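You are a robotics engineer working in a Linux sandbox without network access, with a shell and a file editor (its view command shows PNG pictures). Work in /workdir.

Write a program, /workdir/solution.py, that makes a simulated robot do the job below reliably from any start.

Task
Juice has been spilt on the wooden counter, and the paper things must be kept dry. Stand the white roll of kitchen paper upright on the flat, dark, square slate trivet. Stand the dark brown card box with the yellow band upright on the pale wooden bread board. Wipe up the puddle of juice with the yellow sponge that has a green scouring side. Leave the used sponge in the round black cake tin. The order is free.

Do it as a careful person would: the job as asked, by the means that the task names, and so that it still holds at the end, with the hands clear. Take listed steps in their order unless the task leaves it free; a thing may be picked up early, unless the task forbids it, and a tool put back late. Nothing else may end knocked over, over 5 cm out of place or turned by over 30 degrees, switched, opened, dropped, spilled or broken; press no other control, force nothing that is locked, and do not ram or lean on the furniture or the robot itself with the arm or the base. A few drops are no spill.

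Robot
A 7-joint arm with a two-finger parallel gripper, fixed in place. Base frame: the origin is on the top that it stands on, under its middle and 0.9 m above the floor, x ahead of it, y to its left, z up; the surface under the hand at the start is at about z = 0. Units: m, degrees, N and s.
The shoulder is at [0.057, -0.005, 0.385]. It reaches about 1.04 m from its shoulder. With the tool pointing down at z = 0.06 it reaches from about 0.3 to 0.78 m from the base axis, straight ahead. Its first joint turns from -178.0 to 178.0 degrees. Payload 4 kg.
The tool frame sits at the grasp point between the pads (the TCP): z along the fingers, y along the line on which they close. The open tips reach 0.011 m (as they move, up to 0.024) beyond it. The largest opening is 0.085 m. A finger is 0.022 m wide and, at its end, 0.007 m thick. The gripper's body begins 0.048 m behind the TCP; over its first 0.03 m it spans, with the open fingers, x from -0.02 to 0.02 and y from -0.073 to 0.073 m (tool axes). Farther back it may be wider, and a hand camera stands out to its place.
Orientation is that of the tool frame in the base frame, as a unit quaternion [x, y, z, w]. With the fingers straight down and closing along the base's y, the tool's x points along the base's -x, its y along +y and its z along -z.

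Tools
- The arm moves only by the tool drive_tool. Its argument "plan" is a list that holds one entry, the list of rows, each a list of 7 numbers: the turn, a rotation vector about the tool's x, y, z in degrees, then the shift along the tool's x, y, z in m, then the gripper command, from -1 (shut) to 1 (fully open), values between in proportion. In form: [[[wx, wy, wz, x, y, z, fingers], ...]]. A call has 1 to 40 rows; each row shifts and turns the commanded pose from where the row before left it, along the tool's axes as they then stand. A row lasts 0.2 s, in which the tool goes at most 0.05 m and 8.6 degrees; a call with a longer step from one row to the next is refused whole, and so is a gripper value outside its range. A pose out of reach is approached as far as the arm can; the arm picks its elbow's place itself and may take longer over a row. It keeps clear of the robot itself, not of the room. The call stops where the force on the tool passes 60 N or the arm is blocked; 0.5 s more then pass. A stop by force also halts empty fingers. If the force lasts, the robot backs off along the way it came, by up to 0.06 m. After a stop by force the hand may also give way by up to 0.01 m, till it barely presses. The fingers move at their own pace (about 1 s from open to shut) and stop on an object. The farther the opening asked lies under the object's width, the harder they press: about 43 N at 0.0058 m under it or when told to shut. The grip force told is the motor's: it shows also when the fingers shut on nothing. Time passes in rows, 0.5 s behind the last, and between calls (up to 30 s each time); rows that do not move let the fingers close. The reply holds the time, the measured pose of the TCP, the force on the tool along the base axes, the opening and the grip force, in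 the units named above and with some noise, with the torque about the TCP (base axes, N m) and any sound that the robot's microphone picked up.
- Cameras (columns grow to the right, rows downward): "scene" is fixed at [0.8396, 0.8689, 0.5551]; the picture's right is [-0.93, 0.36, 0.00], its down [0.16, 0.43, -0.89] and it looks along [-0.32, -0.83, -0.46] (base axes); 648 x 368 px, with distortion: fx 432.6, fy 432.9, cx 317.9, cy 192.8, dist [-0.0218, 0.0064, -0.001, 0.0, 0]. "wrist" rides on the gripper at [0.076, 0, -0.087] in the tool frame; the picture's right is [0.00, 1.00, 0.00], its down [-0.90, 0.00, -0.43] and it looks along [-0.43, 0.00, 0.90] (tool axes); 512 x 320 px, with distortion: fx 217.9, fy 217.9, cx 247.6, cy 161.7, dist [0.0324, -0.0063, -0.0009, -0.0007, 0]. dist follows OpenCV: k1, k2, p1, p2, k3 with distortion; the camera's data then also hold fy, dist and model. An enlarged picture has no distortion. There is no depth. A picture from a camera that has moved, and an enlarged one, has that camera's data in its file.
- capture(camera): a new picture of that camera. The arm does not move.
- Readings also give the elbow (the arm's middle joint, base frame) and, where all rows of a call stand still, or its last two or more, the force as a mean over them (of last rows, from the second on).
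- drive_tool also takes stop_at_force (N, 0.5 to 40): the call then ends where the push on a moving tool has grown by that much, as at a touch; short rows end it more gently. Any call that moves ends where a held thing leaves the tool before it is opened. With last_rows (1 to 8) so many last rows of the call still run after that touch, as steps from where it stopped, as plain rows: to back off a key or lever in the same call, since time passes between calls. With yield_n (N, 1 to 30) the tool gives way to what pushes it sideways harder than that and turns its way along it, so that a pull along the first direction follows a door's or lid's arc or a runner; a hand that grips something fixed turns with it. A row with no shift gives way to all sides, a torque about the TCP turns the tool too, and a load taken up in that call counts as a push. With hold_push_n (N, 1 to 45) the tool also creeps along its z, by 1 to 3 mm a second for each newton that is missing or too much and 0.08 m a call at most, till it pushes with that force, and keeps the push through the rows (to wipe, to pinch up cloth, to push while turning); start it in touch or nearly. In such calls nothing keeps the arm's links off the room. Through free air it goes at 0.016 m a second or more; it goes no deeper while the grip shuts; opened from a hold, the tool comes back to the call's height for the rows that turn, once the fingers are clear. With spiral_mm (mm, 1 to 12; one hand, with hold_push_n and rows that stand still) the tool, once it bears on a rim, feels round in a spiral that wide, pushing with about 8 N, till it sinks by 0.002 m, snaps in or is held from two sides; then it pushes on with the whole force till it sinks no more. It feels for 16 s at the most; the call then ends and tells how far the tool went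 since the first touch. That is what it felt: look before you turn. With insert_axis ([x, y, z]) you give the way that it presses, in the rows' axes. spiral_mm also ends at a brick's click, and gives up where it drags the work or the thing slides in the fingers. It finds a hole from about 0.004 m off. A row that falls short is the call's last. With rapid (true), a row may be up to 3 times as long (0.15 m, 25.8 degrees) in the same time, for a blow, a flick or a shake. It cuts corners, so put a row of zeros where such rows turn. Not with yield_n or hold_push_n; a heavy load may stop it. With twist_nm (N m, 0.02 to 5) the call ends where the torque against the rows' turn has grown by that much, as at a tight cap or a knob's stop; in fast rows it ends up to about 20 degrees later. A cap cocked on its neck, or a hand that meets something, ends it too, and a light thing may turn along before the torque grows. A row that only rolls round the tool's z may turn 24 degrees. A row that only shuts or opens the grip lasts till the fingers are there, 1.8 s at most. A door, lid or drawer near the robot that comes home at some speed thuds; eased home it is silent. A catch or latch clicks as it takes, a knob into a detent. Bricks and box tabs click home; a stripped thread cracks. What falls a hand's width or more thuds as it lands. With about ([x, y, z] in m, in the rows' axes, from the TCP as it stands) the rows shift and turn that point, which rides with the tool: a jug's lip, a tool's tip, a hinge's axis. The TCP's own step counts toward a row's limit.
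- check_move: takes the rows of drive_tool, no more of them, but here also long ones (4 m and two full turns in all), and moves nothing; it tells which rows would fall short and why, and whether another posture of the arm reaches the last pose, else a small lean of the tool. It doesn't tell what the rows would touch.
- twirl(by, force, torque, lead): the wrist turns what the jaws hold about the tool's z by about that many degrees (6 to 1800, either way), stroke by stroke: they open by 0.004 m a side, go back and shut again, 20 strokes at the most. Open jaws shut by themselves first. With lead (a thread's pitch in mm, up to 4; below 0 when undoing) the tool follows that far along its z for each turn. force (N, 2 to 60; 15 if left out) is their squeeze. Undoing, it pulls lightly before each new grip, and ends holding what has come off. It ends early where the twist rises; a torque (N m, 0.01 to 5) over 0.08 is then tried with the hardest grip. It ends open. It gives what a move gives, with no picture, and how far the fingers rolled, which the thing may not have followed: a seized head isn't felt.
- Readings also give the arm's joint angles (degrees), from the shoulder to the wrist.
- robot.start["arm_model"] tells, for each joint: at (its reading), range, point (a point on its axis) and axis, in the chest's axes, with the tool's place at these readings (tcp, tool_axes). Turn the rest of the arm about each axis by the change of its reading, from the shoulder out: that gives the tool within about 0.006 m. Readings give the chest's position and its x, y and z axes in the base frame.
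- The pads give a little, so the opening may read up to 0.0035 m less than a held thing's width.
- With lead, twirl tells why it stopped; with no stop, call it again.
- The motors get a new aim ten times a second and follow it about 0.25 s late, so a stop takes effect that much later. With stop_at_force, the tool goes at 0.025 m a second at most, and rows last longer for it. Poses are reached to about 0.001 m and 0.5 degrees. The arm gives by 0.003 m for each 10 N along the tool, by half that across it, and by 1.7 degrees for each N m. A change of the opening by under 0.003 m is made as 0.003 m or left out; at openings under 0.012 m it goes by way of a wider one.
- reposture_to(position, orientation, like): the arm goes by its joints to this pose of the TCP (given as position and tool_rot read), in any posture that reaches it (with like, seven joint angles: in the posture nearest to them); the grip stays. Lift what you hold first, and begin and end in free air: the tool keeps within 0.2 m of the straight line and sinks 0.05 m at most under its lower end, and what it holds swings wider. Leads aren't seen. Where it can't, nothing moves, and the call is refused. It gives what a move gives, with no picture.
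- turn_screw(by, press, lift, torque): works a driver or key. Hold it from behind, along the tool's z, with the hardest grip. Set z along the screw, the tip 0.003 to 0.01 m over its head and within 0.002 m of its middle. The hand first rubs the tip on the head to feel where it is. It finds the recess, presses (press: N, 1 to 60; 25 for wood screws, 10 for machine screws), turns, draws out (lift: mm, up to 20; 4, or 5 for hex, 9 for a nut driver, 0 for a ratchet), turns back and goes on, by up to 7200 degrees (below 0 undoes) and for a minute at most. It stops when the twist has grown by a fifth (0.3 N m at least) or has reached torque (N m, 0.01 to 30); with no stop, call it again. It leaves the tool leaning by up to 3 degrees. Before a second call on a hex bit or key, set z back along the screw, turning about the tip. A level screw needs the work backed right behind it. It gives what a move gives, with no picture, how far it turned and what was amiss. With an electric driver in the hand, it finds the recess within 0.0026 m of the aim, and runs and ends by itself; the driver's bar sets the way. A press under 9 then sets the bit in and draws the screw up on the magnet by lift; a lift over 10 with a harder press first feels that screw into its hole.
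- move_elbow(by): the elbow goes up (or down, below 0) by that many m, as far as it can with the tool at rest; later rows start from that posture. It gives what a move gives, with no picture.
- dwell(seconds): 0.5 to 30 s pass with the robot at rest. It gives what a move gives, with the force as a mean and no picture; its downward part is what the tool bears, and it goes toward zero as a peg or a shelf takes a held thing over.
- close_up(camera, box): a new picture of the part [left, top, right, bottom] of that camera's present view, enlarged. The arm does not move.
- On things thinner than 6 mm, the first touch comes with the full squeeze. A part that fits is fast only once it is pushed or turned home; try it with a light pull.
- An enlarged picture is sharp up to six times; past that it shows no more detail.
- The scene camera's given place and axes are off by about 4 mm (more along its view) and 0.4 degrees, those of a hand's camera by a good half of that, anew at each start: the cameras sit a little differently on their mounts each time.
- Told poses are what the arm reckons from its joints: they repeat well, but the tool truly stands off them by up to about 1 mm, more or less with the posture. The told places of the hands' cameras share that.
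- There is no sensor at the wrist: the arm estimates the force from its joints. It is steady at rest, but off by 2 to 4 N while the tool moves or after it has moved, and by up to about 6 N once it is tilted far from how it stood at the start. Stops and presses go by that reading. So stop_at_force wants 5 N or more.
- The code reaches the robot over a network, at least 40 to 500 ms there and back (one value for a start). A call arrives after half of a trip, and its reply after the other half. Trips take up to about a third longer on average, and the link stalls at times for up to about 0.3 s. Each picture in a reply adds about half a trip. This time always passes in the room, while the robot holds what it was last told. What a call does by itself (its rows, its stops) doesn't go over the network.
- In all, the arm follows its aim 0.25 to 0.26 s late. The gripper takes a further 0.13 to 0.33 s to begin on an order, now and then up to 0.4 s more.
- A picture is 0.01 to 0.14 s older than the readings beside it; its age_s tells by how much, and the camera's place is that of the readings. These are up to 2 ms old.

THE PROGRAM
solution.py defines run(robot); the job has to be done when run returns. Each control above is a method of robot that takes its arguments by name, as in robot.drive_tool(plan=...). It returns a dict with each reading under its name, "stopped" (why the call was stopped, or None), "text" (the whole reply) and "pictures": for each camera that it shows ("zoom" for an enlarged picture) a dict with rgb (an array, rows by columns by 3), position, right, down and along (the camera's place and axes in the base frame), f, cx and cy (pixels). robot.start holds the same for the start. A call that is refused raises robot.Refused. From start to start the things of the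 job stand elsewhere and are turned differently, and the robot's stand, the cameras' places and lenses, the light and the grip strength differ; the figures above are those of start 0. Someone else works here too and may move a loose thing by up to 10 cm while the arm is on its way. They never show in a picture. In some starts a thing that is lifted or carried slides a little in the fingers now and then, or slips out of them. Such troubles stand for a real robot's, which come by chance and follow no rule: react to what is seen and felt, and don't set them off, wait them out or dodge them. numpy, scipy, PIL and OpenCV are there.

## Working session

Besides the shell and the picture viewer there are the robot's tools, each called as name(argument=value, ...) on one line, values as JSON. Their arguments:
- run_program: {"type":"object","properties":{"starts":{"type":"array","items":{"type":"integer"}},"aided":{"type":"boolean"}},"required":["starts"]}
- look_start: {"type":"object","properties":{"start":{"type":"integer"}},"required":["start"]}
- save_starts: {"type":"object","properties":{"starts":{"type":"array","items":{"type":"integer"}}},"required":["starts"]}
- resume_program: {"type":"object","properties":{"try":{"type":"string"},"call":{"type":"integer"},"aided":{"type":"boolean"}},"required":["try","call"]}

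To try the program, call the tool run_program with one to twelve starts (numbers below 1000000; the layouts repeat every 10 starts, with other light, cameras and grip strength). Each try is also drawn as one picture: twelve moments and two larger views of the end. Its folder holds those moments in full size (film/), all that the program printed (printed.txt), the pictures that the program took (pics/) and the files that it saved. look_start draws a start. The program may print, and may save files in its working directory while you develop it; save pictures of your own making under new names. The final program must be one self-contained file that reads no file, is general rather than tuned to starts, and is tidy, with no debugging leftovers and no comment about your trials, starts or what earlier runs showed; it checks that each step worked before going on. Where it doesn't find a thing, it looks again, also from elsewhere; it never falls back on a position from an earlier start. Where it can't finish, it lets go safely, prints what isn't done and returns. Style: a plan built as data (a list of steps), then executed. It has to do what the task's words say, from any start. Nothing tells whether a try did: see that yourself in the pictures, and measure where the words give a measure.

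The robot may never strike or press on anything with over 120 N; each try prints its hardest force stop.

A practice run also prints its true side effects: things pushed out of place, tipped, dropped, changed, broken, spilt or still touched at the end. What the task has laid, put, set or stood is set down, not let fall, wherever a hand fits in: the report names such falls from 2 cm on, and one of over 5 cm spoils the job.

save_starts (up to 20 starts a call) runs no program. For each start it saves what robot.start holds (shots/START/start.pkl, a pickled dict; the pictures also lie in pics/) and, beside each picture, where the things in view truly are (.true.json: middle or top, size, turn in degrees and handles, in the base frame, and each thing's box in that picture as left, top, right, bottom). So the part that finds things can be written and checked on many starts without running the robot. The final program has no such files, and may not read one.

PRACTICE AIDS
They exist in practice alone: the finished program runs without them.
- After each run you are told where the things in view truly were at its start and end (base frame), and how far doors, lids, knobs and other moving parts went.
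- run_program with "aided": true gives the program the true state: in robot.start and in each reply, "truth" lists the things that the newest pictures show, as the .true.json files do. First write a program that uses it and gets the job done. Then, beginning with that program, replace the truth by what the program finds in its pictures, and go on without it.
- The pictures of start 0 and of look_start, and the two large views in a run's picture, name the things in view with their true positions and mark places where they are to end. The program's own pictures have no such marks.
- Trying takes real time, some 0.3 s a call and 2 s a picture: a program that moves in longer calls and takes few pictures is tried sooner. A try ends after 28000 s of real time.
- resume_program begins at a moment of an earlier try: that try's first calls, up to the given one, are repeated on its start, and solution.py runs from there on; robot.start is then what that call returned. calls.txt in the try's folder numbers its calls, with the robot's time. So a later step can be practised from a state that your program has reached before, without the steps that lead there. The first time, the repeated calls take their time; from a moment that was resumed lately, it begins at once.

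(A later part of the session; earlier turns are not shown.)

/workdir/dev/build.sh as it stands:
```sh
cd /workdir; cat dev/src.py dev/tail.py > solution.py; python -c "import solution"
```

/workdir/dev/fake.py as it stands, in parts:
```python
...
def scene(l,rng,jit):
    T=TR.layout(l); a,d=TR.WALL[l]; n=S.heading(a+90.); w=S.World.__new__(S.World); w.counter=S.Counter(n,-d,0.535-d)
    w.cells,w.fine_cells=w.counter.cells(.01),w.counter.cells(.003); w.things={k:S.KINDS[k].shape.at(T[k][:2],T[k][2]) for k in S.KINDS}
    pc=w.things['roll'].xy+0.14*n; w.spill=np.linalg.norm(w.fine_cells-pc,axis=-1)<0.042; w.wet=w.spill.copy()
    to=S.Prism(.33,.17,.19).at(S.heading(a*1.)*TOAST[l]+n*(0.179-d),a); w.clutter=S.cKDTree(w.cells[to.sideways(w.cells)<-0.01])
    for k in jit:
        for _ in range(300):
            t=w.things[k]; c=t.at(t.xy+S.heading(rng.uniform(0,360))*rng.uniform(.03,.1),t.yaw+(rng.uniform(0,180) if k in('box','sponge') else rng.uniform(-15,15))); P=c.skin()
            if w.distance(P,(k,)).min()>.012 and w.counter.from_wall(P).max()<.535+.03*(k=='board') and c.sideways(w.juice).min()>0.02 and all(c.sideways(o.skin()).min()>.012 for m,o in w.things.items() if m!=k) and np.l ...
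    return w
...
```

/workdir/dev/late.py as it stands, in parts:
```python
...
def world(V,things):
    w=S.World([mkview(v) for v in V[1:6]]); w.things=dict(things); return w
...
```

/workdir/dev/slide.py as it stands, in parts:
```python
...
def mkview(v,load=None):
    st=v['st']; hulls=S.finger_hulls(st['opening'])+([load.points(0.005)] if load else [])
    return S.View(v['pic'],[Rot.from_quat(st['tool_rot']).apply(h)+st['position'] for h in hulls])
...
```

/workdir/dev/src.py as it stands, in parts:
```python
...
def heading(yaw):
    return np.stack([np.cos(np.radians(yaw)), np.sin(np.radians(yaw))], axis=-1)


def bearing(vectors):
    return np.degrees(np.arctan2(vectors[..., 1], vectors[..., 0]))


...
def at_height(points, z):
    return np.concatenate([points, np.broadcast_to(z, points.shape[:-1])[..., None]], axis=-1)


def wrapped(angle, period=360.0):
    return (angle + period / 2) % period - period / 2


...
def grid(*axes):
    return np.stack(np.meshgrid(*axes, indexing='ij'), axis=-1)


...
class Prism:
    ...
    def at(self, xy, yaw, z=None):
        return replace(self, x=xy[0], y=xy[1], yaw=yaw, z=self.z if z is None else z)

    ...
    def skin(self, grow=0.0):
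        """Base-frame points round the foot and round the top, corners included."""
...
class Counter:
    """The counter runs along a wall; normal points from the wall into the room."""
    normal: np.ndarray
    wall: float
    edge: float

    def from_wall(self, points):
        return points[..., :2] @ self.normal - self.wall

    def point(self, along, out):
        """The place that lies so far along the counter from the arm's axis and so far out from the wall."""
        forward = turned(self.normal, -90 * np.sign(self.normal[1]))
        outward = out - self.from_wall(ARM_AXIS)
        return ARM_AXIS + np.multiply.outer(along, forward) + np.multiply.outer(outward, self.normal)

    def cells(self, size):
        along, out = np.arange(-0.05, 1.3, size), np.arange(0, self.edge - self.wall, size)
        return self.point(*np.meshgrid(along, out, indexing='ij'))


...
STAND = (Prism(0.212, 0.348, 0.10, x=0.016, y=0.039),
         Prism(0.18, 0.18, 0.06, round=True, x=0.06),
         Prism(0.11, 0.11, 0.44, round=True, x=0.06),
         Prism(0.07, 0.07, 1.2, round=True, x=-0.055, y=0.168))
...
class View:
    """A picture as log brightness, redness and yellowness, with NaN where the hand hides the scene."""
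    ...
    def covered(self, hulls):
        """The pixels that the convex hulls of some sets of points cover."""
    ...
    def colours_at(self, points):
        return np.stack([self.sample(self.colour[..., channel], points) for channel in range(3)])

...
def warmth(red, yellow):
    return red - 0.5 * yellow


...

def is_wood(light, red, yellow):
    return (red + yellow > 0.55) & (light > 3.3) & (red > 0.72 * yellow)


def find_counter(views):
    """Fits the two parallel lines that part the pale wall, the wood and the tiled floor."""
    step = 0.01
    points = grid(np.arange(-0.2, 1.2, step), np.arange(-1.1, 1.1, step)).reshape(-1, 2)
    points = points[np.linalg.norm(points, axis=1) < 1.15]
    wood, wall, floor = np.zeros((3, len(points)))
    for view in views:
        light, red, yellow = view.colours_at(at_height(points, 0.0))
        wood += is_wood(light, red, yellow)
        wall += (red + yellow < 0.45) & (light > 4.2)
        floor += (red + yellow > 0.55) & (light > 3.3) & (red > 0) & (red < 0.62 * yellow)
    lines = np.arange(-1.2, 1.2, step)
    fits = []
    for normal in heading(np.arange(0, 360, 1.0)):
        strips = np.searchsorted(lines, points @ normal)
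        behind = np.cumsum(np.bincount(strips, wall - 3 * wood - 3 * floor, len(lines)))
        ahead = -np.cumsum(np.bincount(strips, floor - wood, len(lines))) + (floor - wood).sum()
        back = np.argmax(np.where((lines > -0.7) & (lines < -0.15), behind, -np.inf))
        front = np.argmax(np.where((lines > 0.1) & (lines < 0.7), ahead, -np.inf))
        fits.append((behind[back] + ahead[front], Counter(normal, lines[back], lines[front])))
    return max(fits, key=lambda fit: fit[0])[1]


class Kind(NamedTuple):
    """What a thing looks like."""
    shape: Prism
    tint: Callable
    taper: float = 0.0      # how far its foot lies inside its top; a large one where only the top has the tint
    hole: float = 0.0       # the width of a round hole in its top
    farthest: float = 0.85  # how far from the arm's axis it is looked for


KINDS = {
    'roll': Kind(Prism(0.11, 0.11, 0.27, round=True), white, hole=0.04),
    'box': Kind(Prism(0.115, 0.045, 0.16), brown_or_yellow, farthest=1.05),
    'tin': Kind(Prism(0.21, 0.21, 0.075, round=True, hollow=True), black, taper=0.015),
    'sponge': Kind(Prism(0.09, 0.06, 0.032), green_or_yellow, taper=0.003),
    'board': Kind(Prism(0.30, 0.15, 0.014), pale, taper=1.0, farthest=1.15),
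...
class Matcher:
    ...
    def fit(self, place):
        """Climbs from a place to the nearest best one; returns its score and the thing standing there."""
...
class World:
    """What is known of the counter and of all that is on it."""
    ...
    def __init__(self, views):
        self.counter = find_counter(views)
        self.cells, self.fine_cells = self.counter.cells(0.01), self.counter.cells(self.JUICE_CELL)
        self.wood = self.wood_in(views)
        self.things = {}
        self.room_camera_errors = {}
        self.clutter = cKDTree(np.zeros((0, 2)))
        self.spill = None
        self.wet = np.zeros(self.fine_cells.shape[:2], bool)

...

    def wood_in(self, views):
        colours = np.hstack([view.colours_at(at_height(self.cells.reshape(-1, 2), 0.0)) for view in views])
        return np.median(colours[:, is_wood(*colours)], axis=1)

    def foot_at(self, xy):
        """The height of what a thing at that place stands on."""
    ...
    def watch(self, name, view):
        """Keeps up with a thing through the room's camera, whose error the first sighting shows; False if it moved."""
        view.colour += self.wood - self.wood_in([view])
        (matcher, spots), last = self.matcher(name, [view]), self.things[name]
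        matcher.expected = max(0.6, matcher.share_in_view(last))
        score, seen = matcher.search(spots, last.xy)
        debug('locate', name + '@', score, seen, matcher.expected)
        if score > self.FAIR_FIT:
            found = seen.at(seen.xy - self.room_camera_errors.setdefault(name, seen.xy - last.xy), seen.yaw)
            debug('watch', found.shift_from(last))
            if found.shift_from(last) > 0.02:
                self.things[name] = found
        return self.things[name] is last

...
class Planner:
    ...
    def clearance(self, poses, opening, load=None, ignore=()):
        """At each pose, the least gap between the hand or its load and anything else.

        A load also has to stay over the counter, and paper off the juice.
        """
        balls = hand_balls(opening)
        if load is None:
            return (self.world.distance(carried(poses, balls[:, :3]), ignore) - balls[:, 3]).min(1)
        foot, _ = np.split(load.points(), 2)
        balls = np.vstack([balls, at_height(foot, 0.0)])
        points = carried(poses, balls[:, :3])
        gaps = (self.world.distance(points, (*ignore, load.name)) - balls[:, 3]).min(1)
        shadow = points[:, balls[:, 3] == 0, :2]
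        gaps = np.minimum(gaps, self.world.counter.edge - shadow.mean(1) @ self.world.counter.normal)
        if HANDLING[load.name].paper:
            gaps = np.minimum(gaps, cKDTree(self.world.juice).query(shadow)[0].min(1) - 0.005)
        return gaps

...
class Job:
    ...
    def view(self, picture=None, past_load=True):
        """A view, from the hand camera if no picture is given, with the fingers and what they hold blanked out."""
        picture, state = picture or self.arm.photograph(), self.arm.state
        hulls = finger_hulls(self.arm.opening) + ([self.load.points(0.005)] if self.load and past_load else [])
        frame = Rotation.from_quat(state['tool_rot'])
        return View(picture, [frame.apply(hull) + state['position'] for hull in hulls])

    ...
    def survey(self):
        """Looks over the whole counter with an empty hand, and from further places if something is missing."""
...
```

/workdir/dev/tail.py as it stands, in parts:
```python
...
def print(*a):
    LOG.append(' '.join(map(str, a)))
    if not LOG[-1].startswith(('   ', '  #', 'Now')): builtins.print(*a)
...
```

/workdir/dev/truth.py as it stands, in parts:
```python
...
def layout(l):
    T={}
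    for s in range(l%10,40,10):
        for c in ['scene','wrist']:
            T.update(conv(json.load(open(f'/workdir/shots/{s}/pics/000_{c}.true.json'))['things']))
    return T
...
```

```bash
cd /workdir && cut -c1-220 runs/022_start165/log.txt; grep -h "board@" runs/022*/log.txt; python - <<'E'
import sys; sys.path.insert(0,'dev')
import pickle,numpy as np,src as S,truth as TR,os
from slide import mkview
for d in sorted(os.listdir('runs')):
    if not d.startswith(('022','015','016','017')): continue
    s=int(d.split('start')[1]); V=pickle.load(open(f'runs/{d}/survey.pkl','rb'))['views']
    if not V or not os.path.exists(f'shots/{s}'): continue
    sv=S.View(pickle.load(open(f'shots/{s}/start.pkl','rb'))['pictures']['scene'])
    f=lambda v:(lambda c:'%4.0f %.2f %.2f'%(S.bearing(c.normal)-90,c.wall,c.edge))(S.find_counter(v))
    print(d,TR.WALL[s%10],'| both',f([sv,mkview(V[0])]),'| scene',f([sv]),'| wrist',f([mkview(V[0])]))
E
```

```text
  #1 drive t=1 [0.4579, 0.0421, 0.46] [131.7, -34.4, 87.8, 84.8, 34.7, 95.4, 139.4] F [-0.1, 2.3, -0.7] op 0.0851 0.0  
  #2 picture 0 [(' roll', [0.595, 0.441, 0.135], -47.0, 0), ('y box', [0.571, 0.156, 0.08], -13.0, 0), ('ponge', [0.169, 0.236, 0.016], None, None)]
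  #3 drive t=3 [0.3614, 0.2631, 0.4597] [167.3, -33.3, 89.7, 84.6, 33.6, 95.0, 140.5] F [0.3, 1.5, -1.6] op 0.0851 0.1  
  #4 repos t=10 [0.362, 0.2627, 0.4599] [43.6, 11.8, 3.5, 83.1, -0.6, 85.0, 96.1] F [-1.2, 2.8, -0.6] op 0.0851 0.0  
  #5 drive t=11 [0.3361, 0.2475, 0.4504] [34.0, 9.9, 5.3, 89.3, -15.3, 85.4, 108.6] F [0.2, 2.2, 0.1] op 0.0851 0.0  
  #6 picture 1 [(' roll', [0.595, 0.441, 0.135], -47.0, 0), ('y box', [0.571, 0.156, 0.08], -13.0, 0), ('ponge', [0.169, 0.236, 0.016], None, None)]
  #7 drive t=17 [0.5058, 0.0802, 0.4389] [33.9, 12.4, 24.7, 88.3, 0.6, 70.0, -45.3] F [-0.8, 2.7, -0.2] op 0.0851 0.0 stopped in row 23: the force on the tool passed its limit at 67 N (the stops so far: 1, the hardest at
  Trouble: the hand did not arrive: stopped in row 23: the force on the tool passed its limit at 67 N (the readings are from after the stop); the commanded pose is now the measured one
  #8 drive t=18 [0.505, 0.0803, 0.4599] [33.0, 13.7, 24.9, 82.5, -0.3, 77.1, -44.7] F [-0.4, 2.7, -1.5] op 0.0851 0.1  stops so far: 1, the hardest at 67 N
  #9 picture 2 [(' roll', [0.595, 0.441, 0.135], -47.0, 0), ('y box', [0.571, 0.156, 0.08], -13.0, 0), ('ponge', [0.169, 0.236, 0.016], None, None)]
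  #10 drive t=20 [0.4051, 0.2911, 0.4592] [54.6, 14.7, 13.1, 80.5, 3.7, 79.4, -48.3] F [-0.1, 1.9, -0.2] op 0.0851 0.1  stops so far: 1, the hardest at 67 N
  #11 repos t=29 [0.4049, 0.2919, 0.4602] [38.9, 19.1, -2.0, 73.2, 0.9, 87.6, 94.1] F [-0.3, 1.9, -0.9] op 0.0851 0.1  stops so far: 1, the hardest at 67 N
  #12 drive t=30 [0.3336, 0.2494, 0.4498] [27.6, 9.9, -2.7, 89.4, -14.4, 84.6, 106.7] F [0.4, 2.9, 0.8] op 0.0851 0.0  stops so far: 1, the hardest at 67 N
  #13 picture 3 [(' roll', [0.595, 0.441, 0.135], -47.0, 0), ('y box', [0.571, 0.156, 0.08], -13.0, 0), ('ponge', [0.169, 0.236, 0.016], None, None)]
  #14 drive t=36 [0.5151, 0.0895, 0.4426] [32.7, 13.8, 22.3, 85.8, 1.1, 71.1, -51.2] F [-0.9, 3.2, -0.7] op 0.0851 0.0 stopped in row 24: the force on the tool passed its limit at 68 N (the stops so far: 2, the hardest a
  Trouble: the hand did not arrive: stopped in row 24: the force on the tool passed its limit at 68 N (the readings are from after the stop); the commanded pose is now the measured one
All done.
cpu 1
    locate board@ 0.99 (1.00) [ 0.675  0.674  0.    42.292]
    locate board@ 0.92 (1.00) [  0.914   0.072   0.    159.16 ]
    locate board@ 0.66 (1.00) [ 0.529  0.801  0.    42.024]
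    locate board@ 0.98 (1.00) [ 0.605  0.729  0.    37.173]
    locate board@ 0.94 (1.00) [ 0.531  0.798  0.    41.719]
    locate board@ 0.66 (1.00) [ 0.531  0.805  0.    41.146]
    locate board@ 0.95 (1.00) [ 0.677  0.688  0.    42.024]
    locate board@ 0.92 (1.00) [ 0.535  0.798  0.    40.306]
    locate board@ 0.95 (1.00) [ 0.604  0.733  0.    38.549]
    locate board@ 0.94 (1.00) [  1.038   0.061   0.    167.403]
    locate board@ 0.03 (1.00) [ 0.837  0.088  0.    50.619]
017_start20 (0, 0.279) | both    0 -0.28 0.25 | scene    0 -0.28 0.17 | wrist    1 -0.16 0.25
017_start21 (0, 0.379) | both    2 -0.40 0.15 | scene    1 -0.40 0.17 | wrist    0 -0.38 0.14
017_start22 (45, 0.379) | both   43 -0.36 0.20 | scene   41 -0.33 0.24 | wrist   45 -0.38 0.16
017_start27 (0, 0.379) | both    0 -0.39 0.18 | scene   -1 -0.39 0.20 | wrist    0 -0.39 0.15
017_start29 (0, 0.329) | both   -1 -0.32 0.22 | scene    0 -0.16 0.22 | wrist   -1 -0.32 0.21
022_start102 (45, 0.379) | both   55 -0.46 0.69 | scene   60 -0.39 0.64 | wrist   45 -0.38 0.15
022_start103 (0, 0.379) | both    0 -0.38 0.21 | scene    1 -0.37 0.44 | wrist   -1 -0.37 0.16
022_start128 (45, 0.279) | both   46 -0.29 0.28 | scene   46 -0.32 0.28 | wrist   45 -0.28 0.22
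022_start135 (45, 0.379) | both   43 -0.36 0.20 | scene   44 -0.35 0.20 | wrist   46 -0.39 0.14
022_start138 (45, 0.279) | both   45 -0.28 0.27 | scene   39 -0.20 0.34 | wrist   45 -0.28 0.22
022_start148 (45, 0.279) | both   45 -0.28 0.30 | scene   40 -0.27 0.37 | wrist   45 -0.27 0.19
022_start152 (45, 0.379) | both   42 -0.35 0.23 | scene   31 -0.21 0.42 | wrist   45 -0.38 0.15
022_start165 (45, 0.379) | both   46 -0.39 0.22 | scene   45 -0.39 0.23 | wrist   44 -0.38 0.16
022_start168 (45, 0.279) | both   47 -0.28 0.26 | scene   45 -0.27 0.29 | wrist   45 -0.28 0.25
022_start25 (45, 0.379) | both   45 -0.38 0.57 | scene   44 -0.37 0.58 | wrist   45 -0.38 0.16
022_start27 (0, 0.379) | both    0 -0.39 0.18 | scene   -1 -0.39 0.20 | wrist    0 -0.39 0.15
022_start30 (0, 0.279) | both    1 -0.30 0.24 | scene    0 -0.30 0.69 | wrist    0 -0.28 0.25
```

View /workdir/runs/022_start165/film.png

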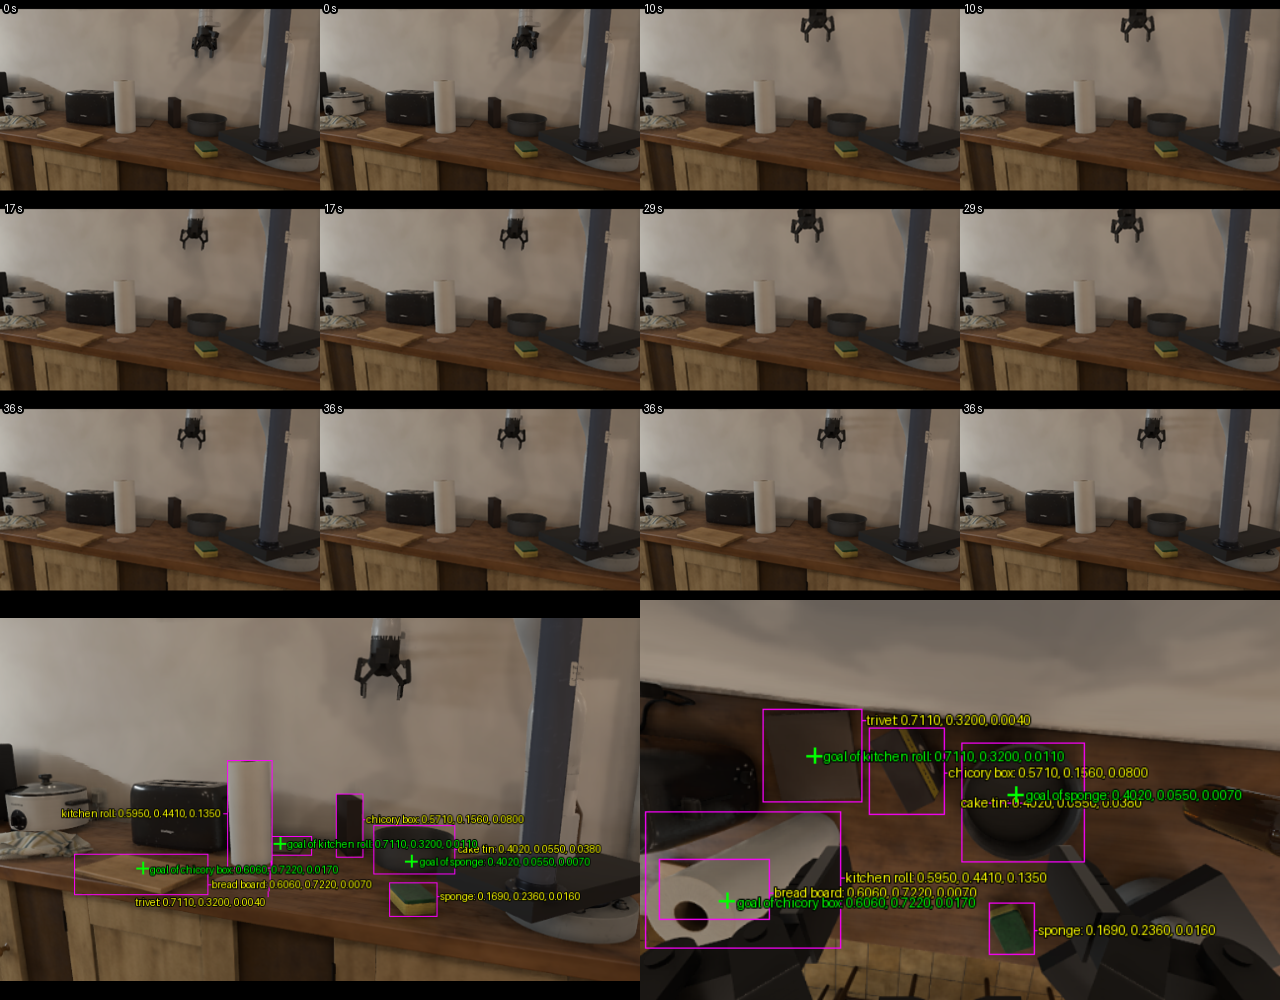

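```bash
cd /workdir && cat > /tmp/fc.py <<'E'
import sys; sys.path.insert(0,'dev')
import pickle,numpy as np,src as S,truth as TR,os,cv2
from slide import mkview
f=lambda v:(lambda c:'%4.0f %.2f %.2f'%(S.bearing(c.normal)-90,c.wall,c.edge))(S.find_counter(v))
for d in sorted(os.listdir('runs')):
    if not d.startswith(tuple(sys.argv[1:])): continue
    s=int(d.split('start')[1]); V=pickle.load(open(f'runs/{d}/survey.pkl','rb'))['views']
    if not V: continue
    V=[mkview(v) for v in V[:6]]
    print(d.ljust(13),TR.WALL[s%10],'| 0',f(V[:1]),'| 1',f(V[1:2]),'| 01',f(V[:2]),'| 12',f(V[1:3]),'| 1-5',f(V[1:6]),'| 0-5',f(V[:6]))
E
python /tmp/fc.py 022 015 016 017; python - <<'E'
import sys; sys.path.insert(0,'/workdir/dev')
import pickle,numpy as np,src as S,cv2
from slide import mkview
rows=[]
for d,i in (('022_start165',0),('022_start165',1),('022_start25',1),('017_start20',0)):
    v=mkview(pickle.load(open(f'/workdir/runs/{d}/survey.pkl','rb'))['views'][i]); l,r,y=np.moveaxis(v.colour,-1,0)
    m=np.dstack([S.is_wood(l,r,y),(r+y<.45)&(l>4.2),(r+y>.55)&(l>3.3)&(r>0)&(r<.62*y)]).astype(np.uint8)*255
    rows.append(np.vstack([v.camera['rgb'],m]))
cv2.imwrite('/workdir/dev/a.png',np.hstack(rows)[:,:,::-1])
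E
```

```text
015_start40   (0, 0.279) | 0    0 -0.29 0.25 | 1    0 -0.28 0.25 | 01    0 -0.28 0.25 | 12    0 -0.28 0.25 | 1-5    0 -0.28 0.25 | 0-5    0 -0.28 0.25
015_start41   (0, 0.379) | 0    0 -0.38 0.15 | 1    0 -0.38 0.15 | 01    0 -0.38 0.15 | 12    0 -0.38 0.15 | 1-5    0 -0.38 0.15 | 0-5    0 -0.38 0.15
015_start42   (45, 0.379) | 0   45 -0.38 0.15 | 1   44 -0.37 0.16 | 01   45 -0.38 0.15 | 12   45 -0.38 0.15 | 1-5   45 -0.38 0.15 | 0-5   45 -0.38 0.15
015_start43   (0, 0.379) | 0    0 -0.38 0.15 | 1    0 -0.38 0.15 | 01    0 -0.38 0.15 | 12    0 -0.38 0.15 | 1-5    0 -0.38 0.15 | 0-5    0 -0.38 0.15
015_start44   (0, 0.279) | 0   -2 -0.26 0.27 | 1    2 -0.28 0.20 | 01    0 -0.29 0.24 | 12    0 -0.29 0.20 | 1-5    0 -0.29 0.25 | 0-5    0 -0.29 0.25
015_start45   (45, 0.379) | 0   45 -0.38 0.16 | 1   46 -0.39 0.16 | 01   45 -0.38 0.16 | 12   45 -0.38 0.16 | 1-5   45 -0.38 0.17 | 0-5   45 -0.38 0.16
015_start46   (0, 0.329) | 0    0 -0.34 0.19 | 1    0 -0.33 0.19 | 01    0 -0.34 0.19 | 12    0 -0.33 0.19 | 1-5    0 -0.33 0.20 | 0-5    0 -0.33 0.20
015_start47   (0, 0.379) | 0    0 -0.29 0.15 | 1    0 -0.38 0.15 | 01    0 -0.38 0.15 | 12    0 -0.38 0.15 | 1-5    0 -0.38 0.15 | 0-5    0 -0.38 0.15
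015_start48   (45, 0.279) | 0   45 -0.28 0.26 | 1   45 -0.27 0.26 | 01   45 -0.28 0.26 | 12   45 -0.27 0.26 | 1-5   45 -0.28 0.26 | 0-5   45 -0.28 0.26
015_start49   (0, 0.329) | 0    0 -0.33 0.20 | 1    0 -0.33 0.20 | 01    0 -0.33 0.20 | 12    0 -0.33 0.20 | 1-5    0 -0.33 0.20 | 0-5    0 -0.33 0.20
016_start50   (0, 0.279) | 0    0 -0.29 0.25 | 1    0 -0.29 0.25 | 01    0 -0.29 0.25 | 12    0 -0.29 0.25 | 1-5    0 -0.29 0.25 | 0-5    0 -0.29 0.25
016_start51   (0, 0.379) | 0    0 -0.39 0.15 | 1    0 -0.38 0.15 | 01    0 -0.39 0.15 | 12    0 -0.38 0.15 | 1-5    0 -0.38 0.15 | 0-5    0 -0.38 0.15
016_start52   (45, 0.379) | 0   45 -0.38 0.15 | 1   45 -0.37 0.16 | 01   45 -0.38 0.16 | 12   45 -0.38 0.16 | 1-5   45 -0.38 0.16 | 0-5   45 -0.38 0.16
016_start53   (0, 0.379) | 0   -1 -0.37 0.16 | 1    0 -0.38 0.15 | 01    0 -0.38 0.15 | 12    0 -0.38 0.15 | 1-5    0 -0.38 0.15 | 0-5    0 -0.38 0.15
016_start54   (0, 0.279) | 0    0 -0.16 0.25 | 1    0 -0.28 0.25 | 01    0 -0.28 0.25 | 12    0 -0.28 0.25 | 1-5    0 -0.28 0.25 | 0-5    0 -0.28 0.25
016_start55   (45, 0.379) | 0   45 -0.37 0.16 | 1   45 -0.37 0.16 | 01   45 -0.37 0.16 | 12   45 -0.37 0.16 | 1-5   45 -0.37 0.16 | 0-5   45 -0.37 0.16
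016_start56   (0, 0.329) | 0    0 -0.34 0.19 | 1    0 -0.33 0.20 | 01   -1 -0.32 0.21 | 12    0 -0.33 0.20 | 1-5    0 -0.33 0.20 | 0-5    0 -0.33 0.20
016_start57   (0, 0.379) | 0    0 -0.37 0.15 | 1    0 -0.37 0.15 | 01    0 -0.37 0.15 | 12    0 -0.38 0.15 | 1-5    0 -0.38 0.15 | 0-5    0 -0.38 0.15
016_start58   (45, 0.279) | 0   45 -0.28 0.25 | 1   44 -0.28 0.27 | 01   45 -0.28 0.26 | 12   45 -0.28 0.26 | 1-5   45 -0.28 0.26 | 0-5   45 -0.28 0.26
016_start59   (0, 0.329) | 0    0 -0.34 0.20 | 1    0 -0.33 0.20 | 01    0 -0.34 0.20 | 12    0 -0.33 0.20 | 1-5    0 -0.33 0.20 | 0-5    0 -0.33 0.20
017_start20   (0, 0.279) | 0    1 -0.16 0.25 | 1    0 -0.29 0.25 | 01    0 -0.28 0.25 | 12    0 -0.28 0.25 | 1-5    0 -0.28 0.25 | 0-5    0 -0.28 0.25
017_start21   (0, 0.379) | 0    0 -0.38 0.14 | 1    0 -0.39 0.15 | 01    0 -0.38 0.14 | 12    0 -0.39 0.15 | 1-5    0 -0.39 0.15 | 0-5    0 -0.38 0.15
017_start22   (45, 0.379) | 0   45 -0.38 0.16 | 1   45 -0.38 0.16 | 01   45 -0.38 0.16 | 12   45 -0.38 0.16 | 1-5   45 -0.38 0.16 | 0-5   45 -0.38 0.16
017_start27   (0, 0.379) | 0    0 -0.39 0.15 | 1   -6 -0.35 0.26 | 01    0 -0.39 0.15 | 12   -1 -0.38 0.22 | 1-5   -1 -0.38 0.19 | 0-5    0 -0.39 0.15
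017_start29   (0, 0.329) | 0   -1 -0.32 0.21 | 1    0 -0.34 0.20 | 01    0 -0.34 0.20 | 12    0 -0.33 0.20 | 1-5    0 -0.33 0.20 | 0-5    0 -0.33 0.20
022_start102  (45, 0.379) | 0   45 -0.38 0.15 | 1   45 -0.38 0.15 | 01   45 -0.38 0.15 | 12   45 -0.38 0.15 | 1-5   45 -0.38 0.15 | 0-5   45 -0.38 0.15
022_start103  (0, 0.379) | 0   -1 -0.37 0.16 | 1    0 -0.38 0.15 | 01    0 -0.38 0.15 | 12    0 -0.38 0.15 | 1-5    0 -0.38 0.15 | 0-5    0 -0.38 0.15
022_start128  (45, 0.279) | 0   45 -0.28 0.22 | 1   45 -0.28 0.26 | 01   45 -0.28 0.26 | 12   45 -0.28 0.26 | 1-5   45 -0.28 0.26 | 0-5   45 -0.28 0.26
022_start135  (45, 0.379) | 0   46 -0.39 0.14 | 1   45 -0.38 0.15 | 01   45 -0.38 0.15 | 12   45 -0.38 0.15 | 1-5   45 -0.38 0.15 | 0-5   45 -0.38 0.15
022_start138  (45, 0.279) | 0   45 -0.28 0.22 | 1   45 -0.28 0.26 | 01   45 -0.28 0.26 | 12   45 -0.28 0.26 | 1-5   45 -0.28 0.26 | 0-5   45 -0.28 0.26
022_start148  (45, 0.279) | 0   45 -0.27 0.19 | 1   43 -0.27 0.28 | 01   45 -0.27 0.26 | 12   45 -0.28 0.26 | 1-5   45 -0.28 0.26 | 0-5   45 -0.28 0.26
022_start152  (45, 0.379) | 0   45 -0.38 0.15 | 1   45 -0.38 0.15 | 01   45 -0.38 0.15 | 12   45 -0.38 0.15 | 1-5   45 -0.38 0.15 | 0-5   45 -0.38 0.15
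022_start165  (45, 0.379) | 0   44 -0.38 0.16 | 1 -250 -0.70 0.11 | 01   45 -0.38 0.15 | 12   45 -0.38 0.15 | 1-5   45 -0.38 0.15 | 0-5   45 -0.38 0.15
022_start168  (45, 0.279) | 0   45 -0.28 0.25 | 1   45 -0.27 0.26 | 01   45 -0.28 0.26 | 12   45 -0.27 0.26 | 1-5   45 -0.27 0.26 | 0-5   45 -0.27 0.26
022_start25   (45, 0.379) | 0   45 -0.38 0.16 | 1   45 -0.39 0.16 | 01   45 -0.38 0.16 | 12   45 -0.38 0.16 | 1-5   45 -0.38 0.16 | 0-5   45 -0.38 0.16
022_start27   (0, 0.379) | 0    0 -0.39 0.15 | 1   -6 -0.35 0.26 | 01    0 -0.39 0.15 | 12    0 -0.39 0.21 | 1-5    0 -0.39 0.16 | 0-5    0 -0.39 0.15
022_start30   (0, 0.279) | 0    0 -0.28 0.25 | 1    0 -0.28 0.25 | 01    0 -0.28 0.25 | 12    0 -0.28 0.25 | 1-5    0 -0.28 0.25 | 0-5    0 -0.28 0.25
```

View /workdir/dev/a.png

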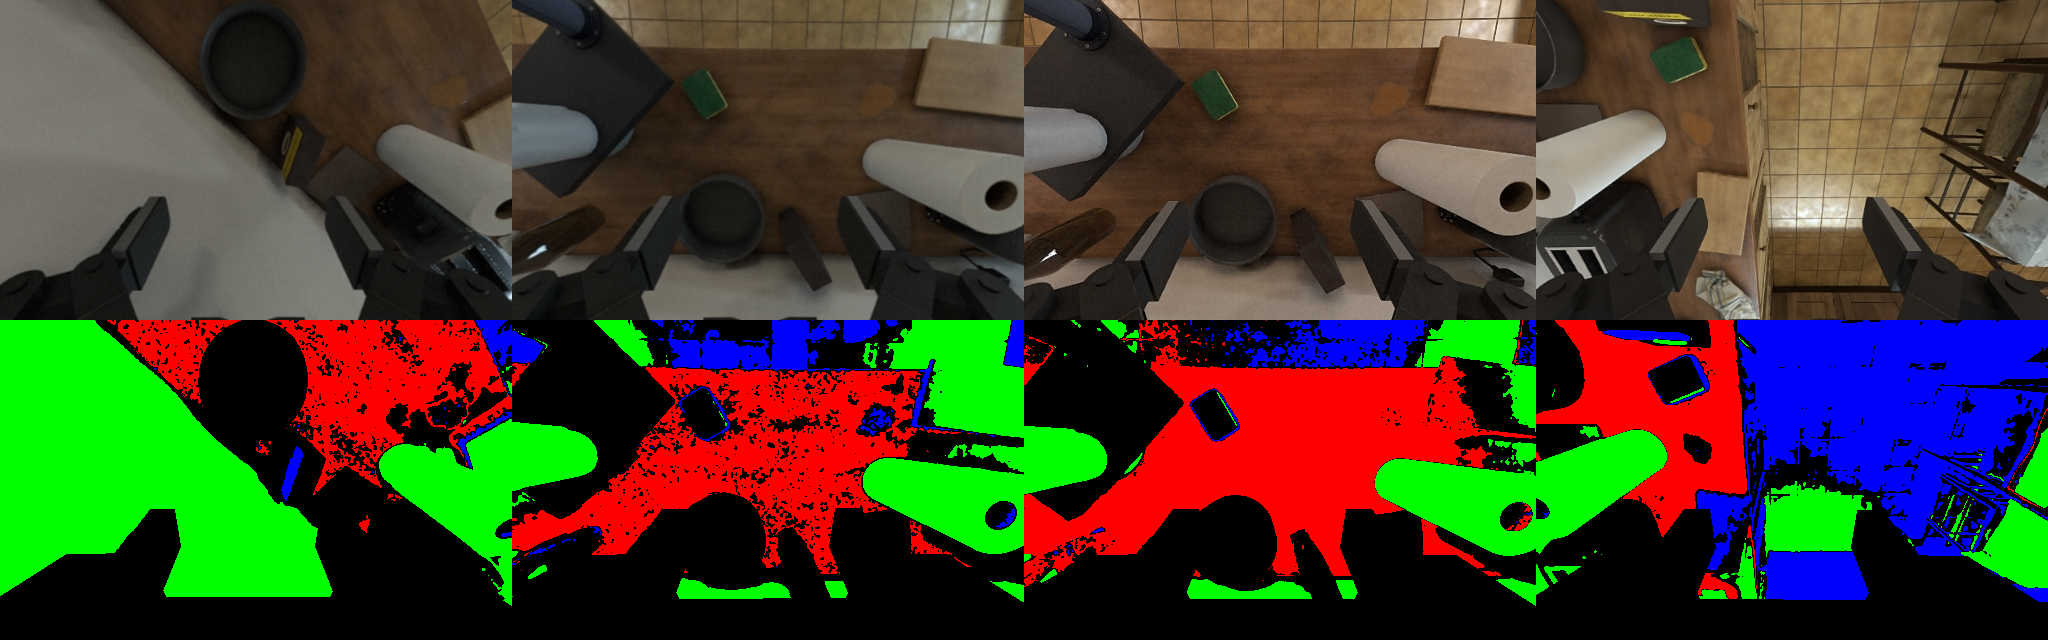

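```bash
cd /workdir && cat > /tmp/cs.py <<'E'
import sys,os,pickle; sys.path.insert(0,'dev')
import numpy as np, src as S, truth as TR
from slide import mkview
np.set_printoptions(precision=2,suppress=True,linewidth=200)
R=[]
for s in sorted(map(int,os.listdir('shots'))):
    st=pickle.load(open(f'shots/{s}/start.pkl','rb')); l=s%10
    T=TR.layout(l); a,d=TR.WALL[l]; c=S.Counter(S.heading(a+90.),-d,0.535-d)
    v=mkview(dict(st=st,pic=st['pictures']['wrist'])); th=[S.KINDS[k].shape.at(T[k][:2],T[k][2]) for k in S.KINDS]
    v.colour[v.covered([t.skin(.01) for t in [*th,*S.STAND[:2]]])]=np.nan
    P=S.grid(np.arange(-.2,.75,.01),np.arange(-1.1,1.1,.01)).reshape(-1,2); col=v.colours_at(S.at_height(P,0.)); fw=c.from_wall(P); ok=np.isfinite(col[0])
    med=lambda m: np.median(col[:,m&ok],axis=1) if (m&ok).sum()>80 else np.full(3,np.nan)
    w,wa,fl=med((fw>.02)&(fw<.52)),med(fw<-.02),med(fw>.58); R.append(np.r_[s,w,wa-w,fl-w])
R=np.array(R); print('      wood l r y | wall-wood | floor-wood')
print(np.nanpercentile(R[:,1:],[0,5,50,95,100],axis=0)); print(R[np.argsort(R[:,2]+R[:,3])[[0,1,2,3,4,-2,-1]]]); print(R[np.argsort(R[:,2]/R[:,3])[[0,1,2,3,-1]]]); print(R[R[:,0]==165])
E
python /tmp/cs.py
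```

```text
      wood l r y | wall-wood | floor-wood
[[ 3.66  0.28  0.27  0.41 -0.32 -0.37  0.22 -0.19 -0.05]
 [ 3.79  0.34  0.41  0.44 -0.31 -0.35  0.29 -0.17 -0.02]
 [ 4.08  0.4   0.46  0.86 -0.29 -0.32  0.45 -0.15  0.  ]
 [ 4.28  0.45  0.51  1.12 -0.26 -0.28  0.64 -0.14  0.02]
 [ 4.31  0.48  0.52  1.19 -0.21 -0.17  0.78 -0.13  0.03]]
[[ 38.     3.76   0.28   0.27   1.19  -0.21  -0.17    nan    nan    nan]
 [165.     3.91   0.29   0.38   0.86  -0.28  -0.3     nan    nan    nan]
 [  4.     4.18   0.31   0.4     nan    nan    nan   0.34  -0.14   0.03]
 [108.     3.81   0.36   0.37   1.13  -0.26  -0.25    nan    nan    nan]
 [ 20.     4.16   0.34   0.41    nan    nan    nan   0.42  -0.15  -0.  ]
 [ 39.     4.15   0.46   0.52   0.75  -0.29  -0.34   0.33  -0.15   0.01]
 [ 27.     3.77   0.48   0.52   1.03  -0.31  -0.35   0.43  -0.18  -0.01]]
[[132.     4.08   0.33   0.45   0.86  -0.3   -0.34   0.64  -0.18  -0.03]
 [  0.     4.04   0.39   0.5    0.53  -0.28  -0.34   0.43  -0.15  -0.01]
 [165.     3.91   0.29   0.38   0.86  -0.28  -0.3     nan    nan    nan]
 [  4.     4.18   0.31   0.4     nan    nan    nan   0.34  -0.14   0.03]
 [ 38.     3.76   0.28   0.27   1.19  -0.21  -0.17    nan    nan    nan]]
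[[165.     3.91   0.29   0.38   0.86  -0.28  -0.3     nan    nan    nan]]
```

```bash
cd /workdir && python - <<'E'
s=open('dev/src.py').read()
def rep(a,b,n=1):
    global s
    assert s.count(a)==n,(s.count(a),a)
    s=s.replace(a,b)
a=s.index("def is_wood("); b=s.index("class Kind(")
s=s[:a]+'''def is_wood(light, red, yellow):
    return (red + yellow > -0.3) & (warmth(red, yellow) > -0.075) & (light > -0.7)


def is_wall(light, red, yellow):
    return (red + yellow < -0.42) & (light > 0.15)


def is_floor(light, red, yellow):
    return (red + yellow > -0.33) & (warmth(red, yellow) < -0.1) & (light > -0.2)


def wood_colour(views, points):
    """The colour that a camera gives the wood, which is the reddest broad surface among the points."""
    colours = np.hstack([view.colours_at(at_height(points.reshape(-1, 2), 0.0)) for view in views])
    reddest = np.median(colours[:, colours[1] > np.nanpercentile(colours[1], 92) - 0.1], axis=1)
    return np.median(colours[:, is_wood(*(colours - reddest[:, None]))], axis=1)


def find_counter(views):
    """Fits the strip of wood that lies between the pale wall and the tiled floor, and under the robot."""
    step = 0.005
    points = grid(np.arange(-0.2, 1.2, 0.01), np.arange(-1.1, 1.1, 0.01)).reshape(-1, 2)
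    points = points[np.linalg.norm(points, axis=1) < 1.15]
    wood = wood_colour(views, points[np.linalg.norm(points, axis=1) < 0.7])
    colours = np.stack([view.colours_at(at_height(points, 0.0)) - wood[:, None] for view in views], axis=1)
    woods, walls, floors = (test(*colours).sum(0) for test in (is_wood, is_wall, is_floor))
    lines = np.arange(-1.2, 1.2, step)
    backs = np.flatnonzero((lines > 0.1 - Counter.DEPTH) & (lines < -0.1))
    fits = []
    for normal in heading(np.arange(0, 360, 1.0)):
        strips = np.searchsorted(lines, points @ normal)
        behind = np.cumsum(np.bincount(strips, walls - 3 * woods - 3 * floors, len(lines)))
        ahead = (floors - woods).sum() - np.cumsum(np.bincount(strips, floors - woods, len(lines)))
        scores = behind[backs] + ahead[backs + round(Counter.DEPTH / step)]
        fits.append((scores.max(), Counter(normal, lines[backs[scores.argmax()]])))
    return max(fits, key=lambda fit: fit[0])[1]


'''+s[b:]
rep('''    wall: float
    edge: float
''','''    wall: float
    DEPTH = 0.535
''')
rep("np.arange(0, self.edge - self.wall, size)","np.arange(0, self.DEPTH, size)")
rep("self.world.counter.edge - shadow.mean(1) @ self.world.counter.normal","Counter.DEPTH - self.world.counter.from_wall(shadow.mean(1))")
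rep('''    def wood_in(self, views):
        colours = np.hstack([view.colours_at(at_height(self.cells.reshape(-1, 2), 0.0)) for view in views])
        return np.median(colours[:, is_wood(*colours)], axis=1)

''','')
rep("self.wood = self.wood_in(views)","self.wood = wood_colour(views, self.cells)")
rep("self.wood - self.wood_in([view])","self.wood - wood_colour([view], self.cells)")
open('dev/src.py','w').write(s)
t=open('dev/fake.py').read().replace("S.Counter(n,-d,0.535-d)","S.Counter(n,-d)"); open('dev/fake.py','w').write(t)
E
cat > /tmp/fc.py <<'E'
import sys; sys.path.insert(0,'dev')
import pickle,numpy as np,src as S,truth as TR,os,cv2,importlib
from slide import mkview
import src_v3 as O
np.set_printoptions(precision=3,suppress=True,linewidth=200)
def err(v,s):
    c=S.find_counter(v); a,d=TR.WALL[s%10]; P=S.ARM_AXIS+S.heading(a*1.)*.45
    return S.wrapped(S.bearing(c.normal)-90-a), (c.from_wall(P)-S.Counter(S.heading(a+90.),-d).from_wall(P))*1000
E=[]
for s in sorted(map(int,os.listdir('shots'))):
    st=pickle.load(open(f'shots/{s}/start.pkl','rb')); E.append((s,*err([mkview(dict(st=st,pic=st['pictures']['wrist']))],s)))
E=np.array(E); print('start picture',np.percentile(np.abs(E[:,1:]),[50,90,100],axis=0).T); print(E[(np.abs(E[:,1])>2)|(np.abs(E[:,2])>15)])
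R=[];W=[]
for d in sorted(os.listdir('runs')):
    if not d.startswith(('022','015','016','017')): continue
    s=int(d.split('start')[1]); V=pickle.load(open(f'runs/{d}/survey.pkl','rb'))['views']
    if not V: continue
    V=[mkview(v) for v in V[:6]]
    R.append([s,*err(V[:1],s),*err(V[1:2],s),*err(V[:2],s),*err(V[1:6],s)])
    W.append(np.r_[s,S.World(V[1:]).wood-O.World(V[1:]).wood])
R=np.array(R); print(np.abs(R[:,1:]).max(0)); print(R[(np.abs(R[:,1::2]).max(1)>1)|(np.abs(R[:,2::2]).max(1)>12)]); W=np.array(W); print(np.percentile(W[:,1:],[0,50,100],axis=0))
E
python /tmp/fc.py
```

```text
start picture [[ 0.     1.    14.   ]
 [ 4.     9.    16.687]]
[[ 20.    -14.      9.38 ]
 [ 23.    -11.    -16.687]]
[ 1.    14.     1.     9.901  1.     6.     1.     6.   ]
[[ 20.      0.    -14.      0.      1.      1.     -2.901   0.     -4.   ]]
[[-0.031 -0.005 -0.008]
 [-0.007  0.001  0.002]
 [ 0.014  0.01   0.019]]
```

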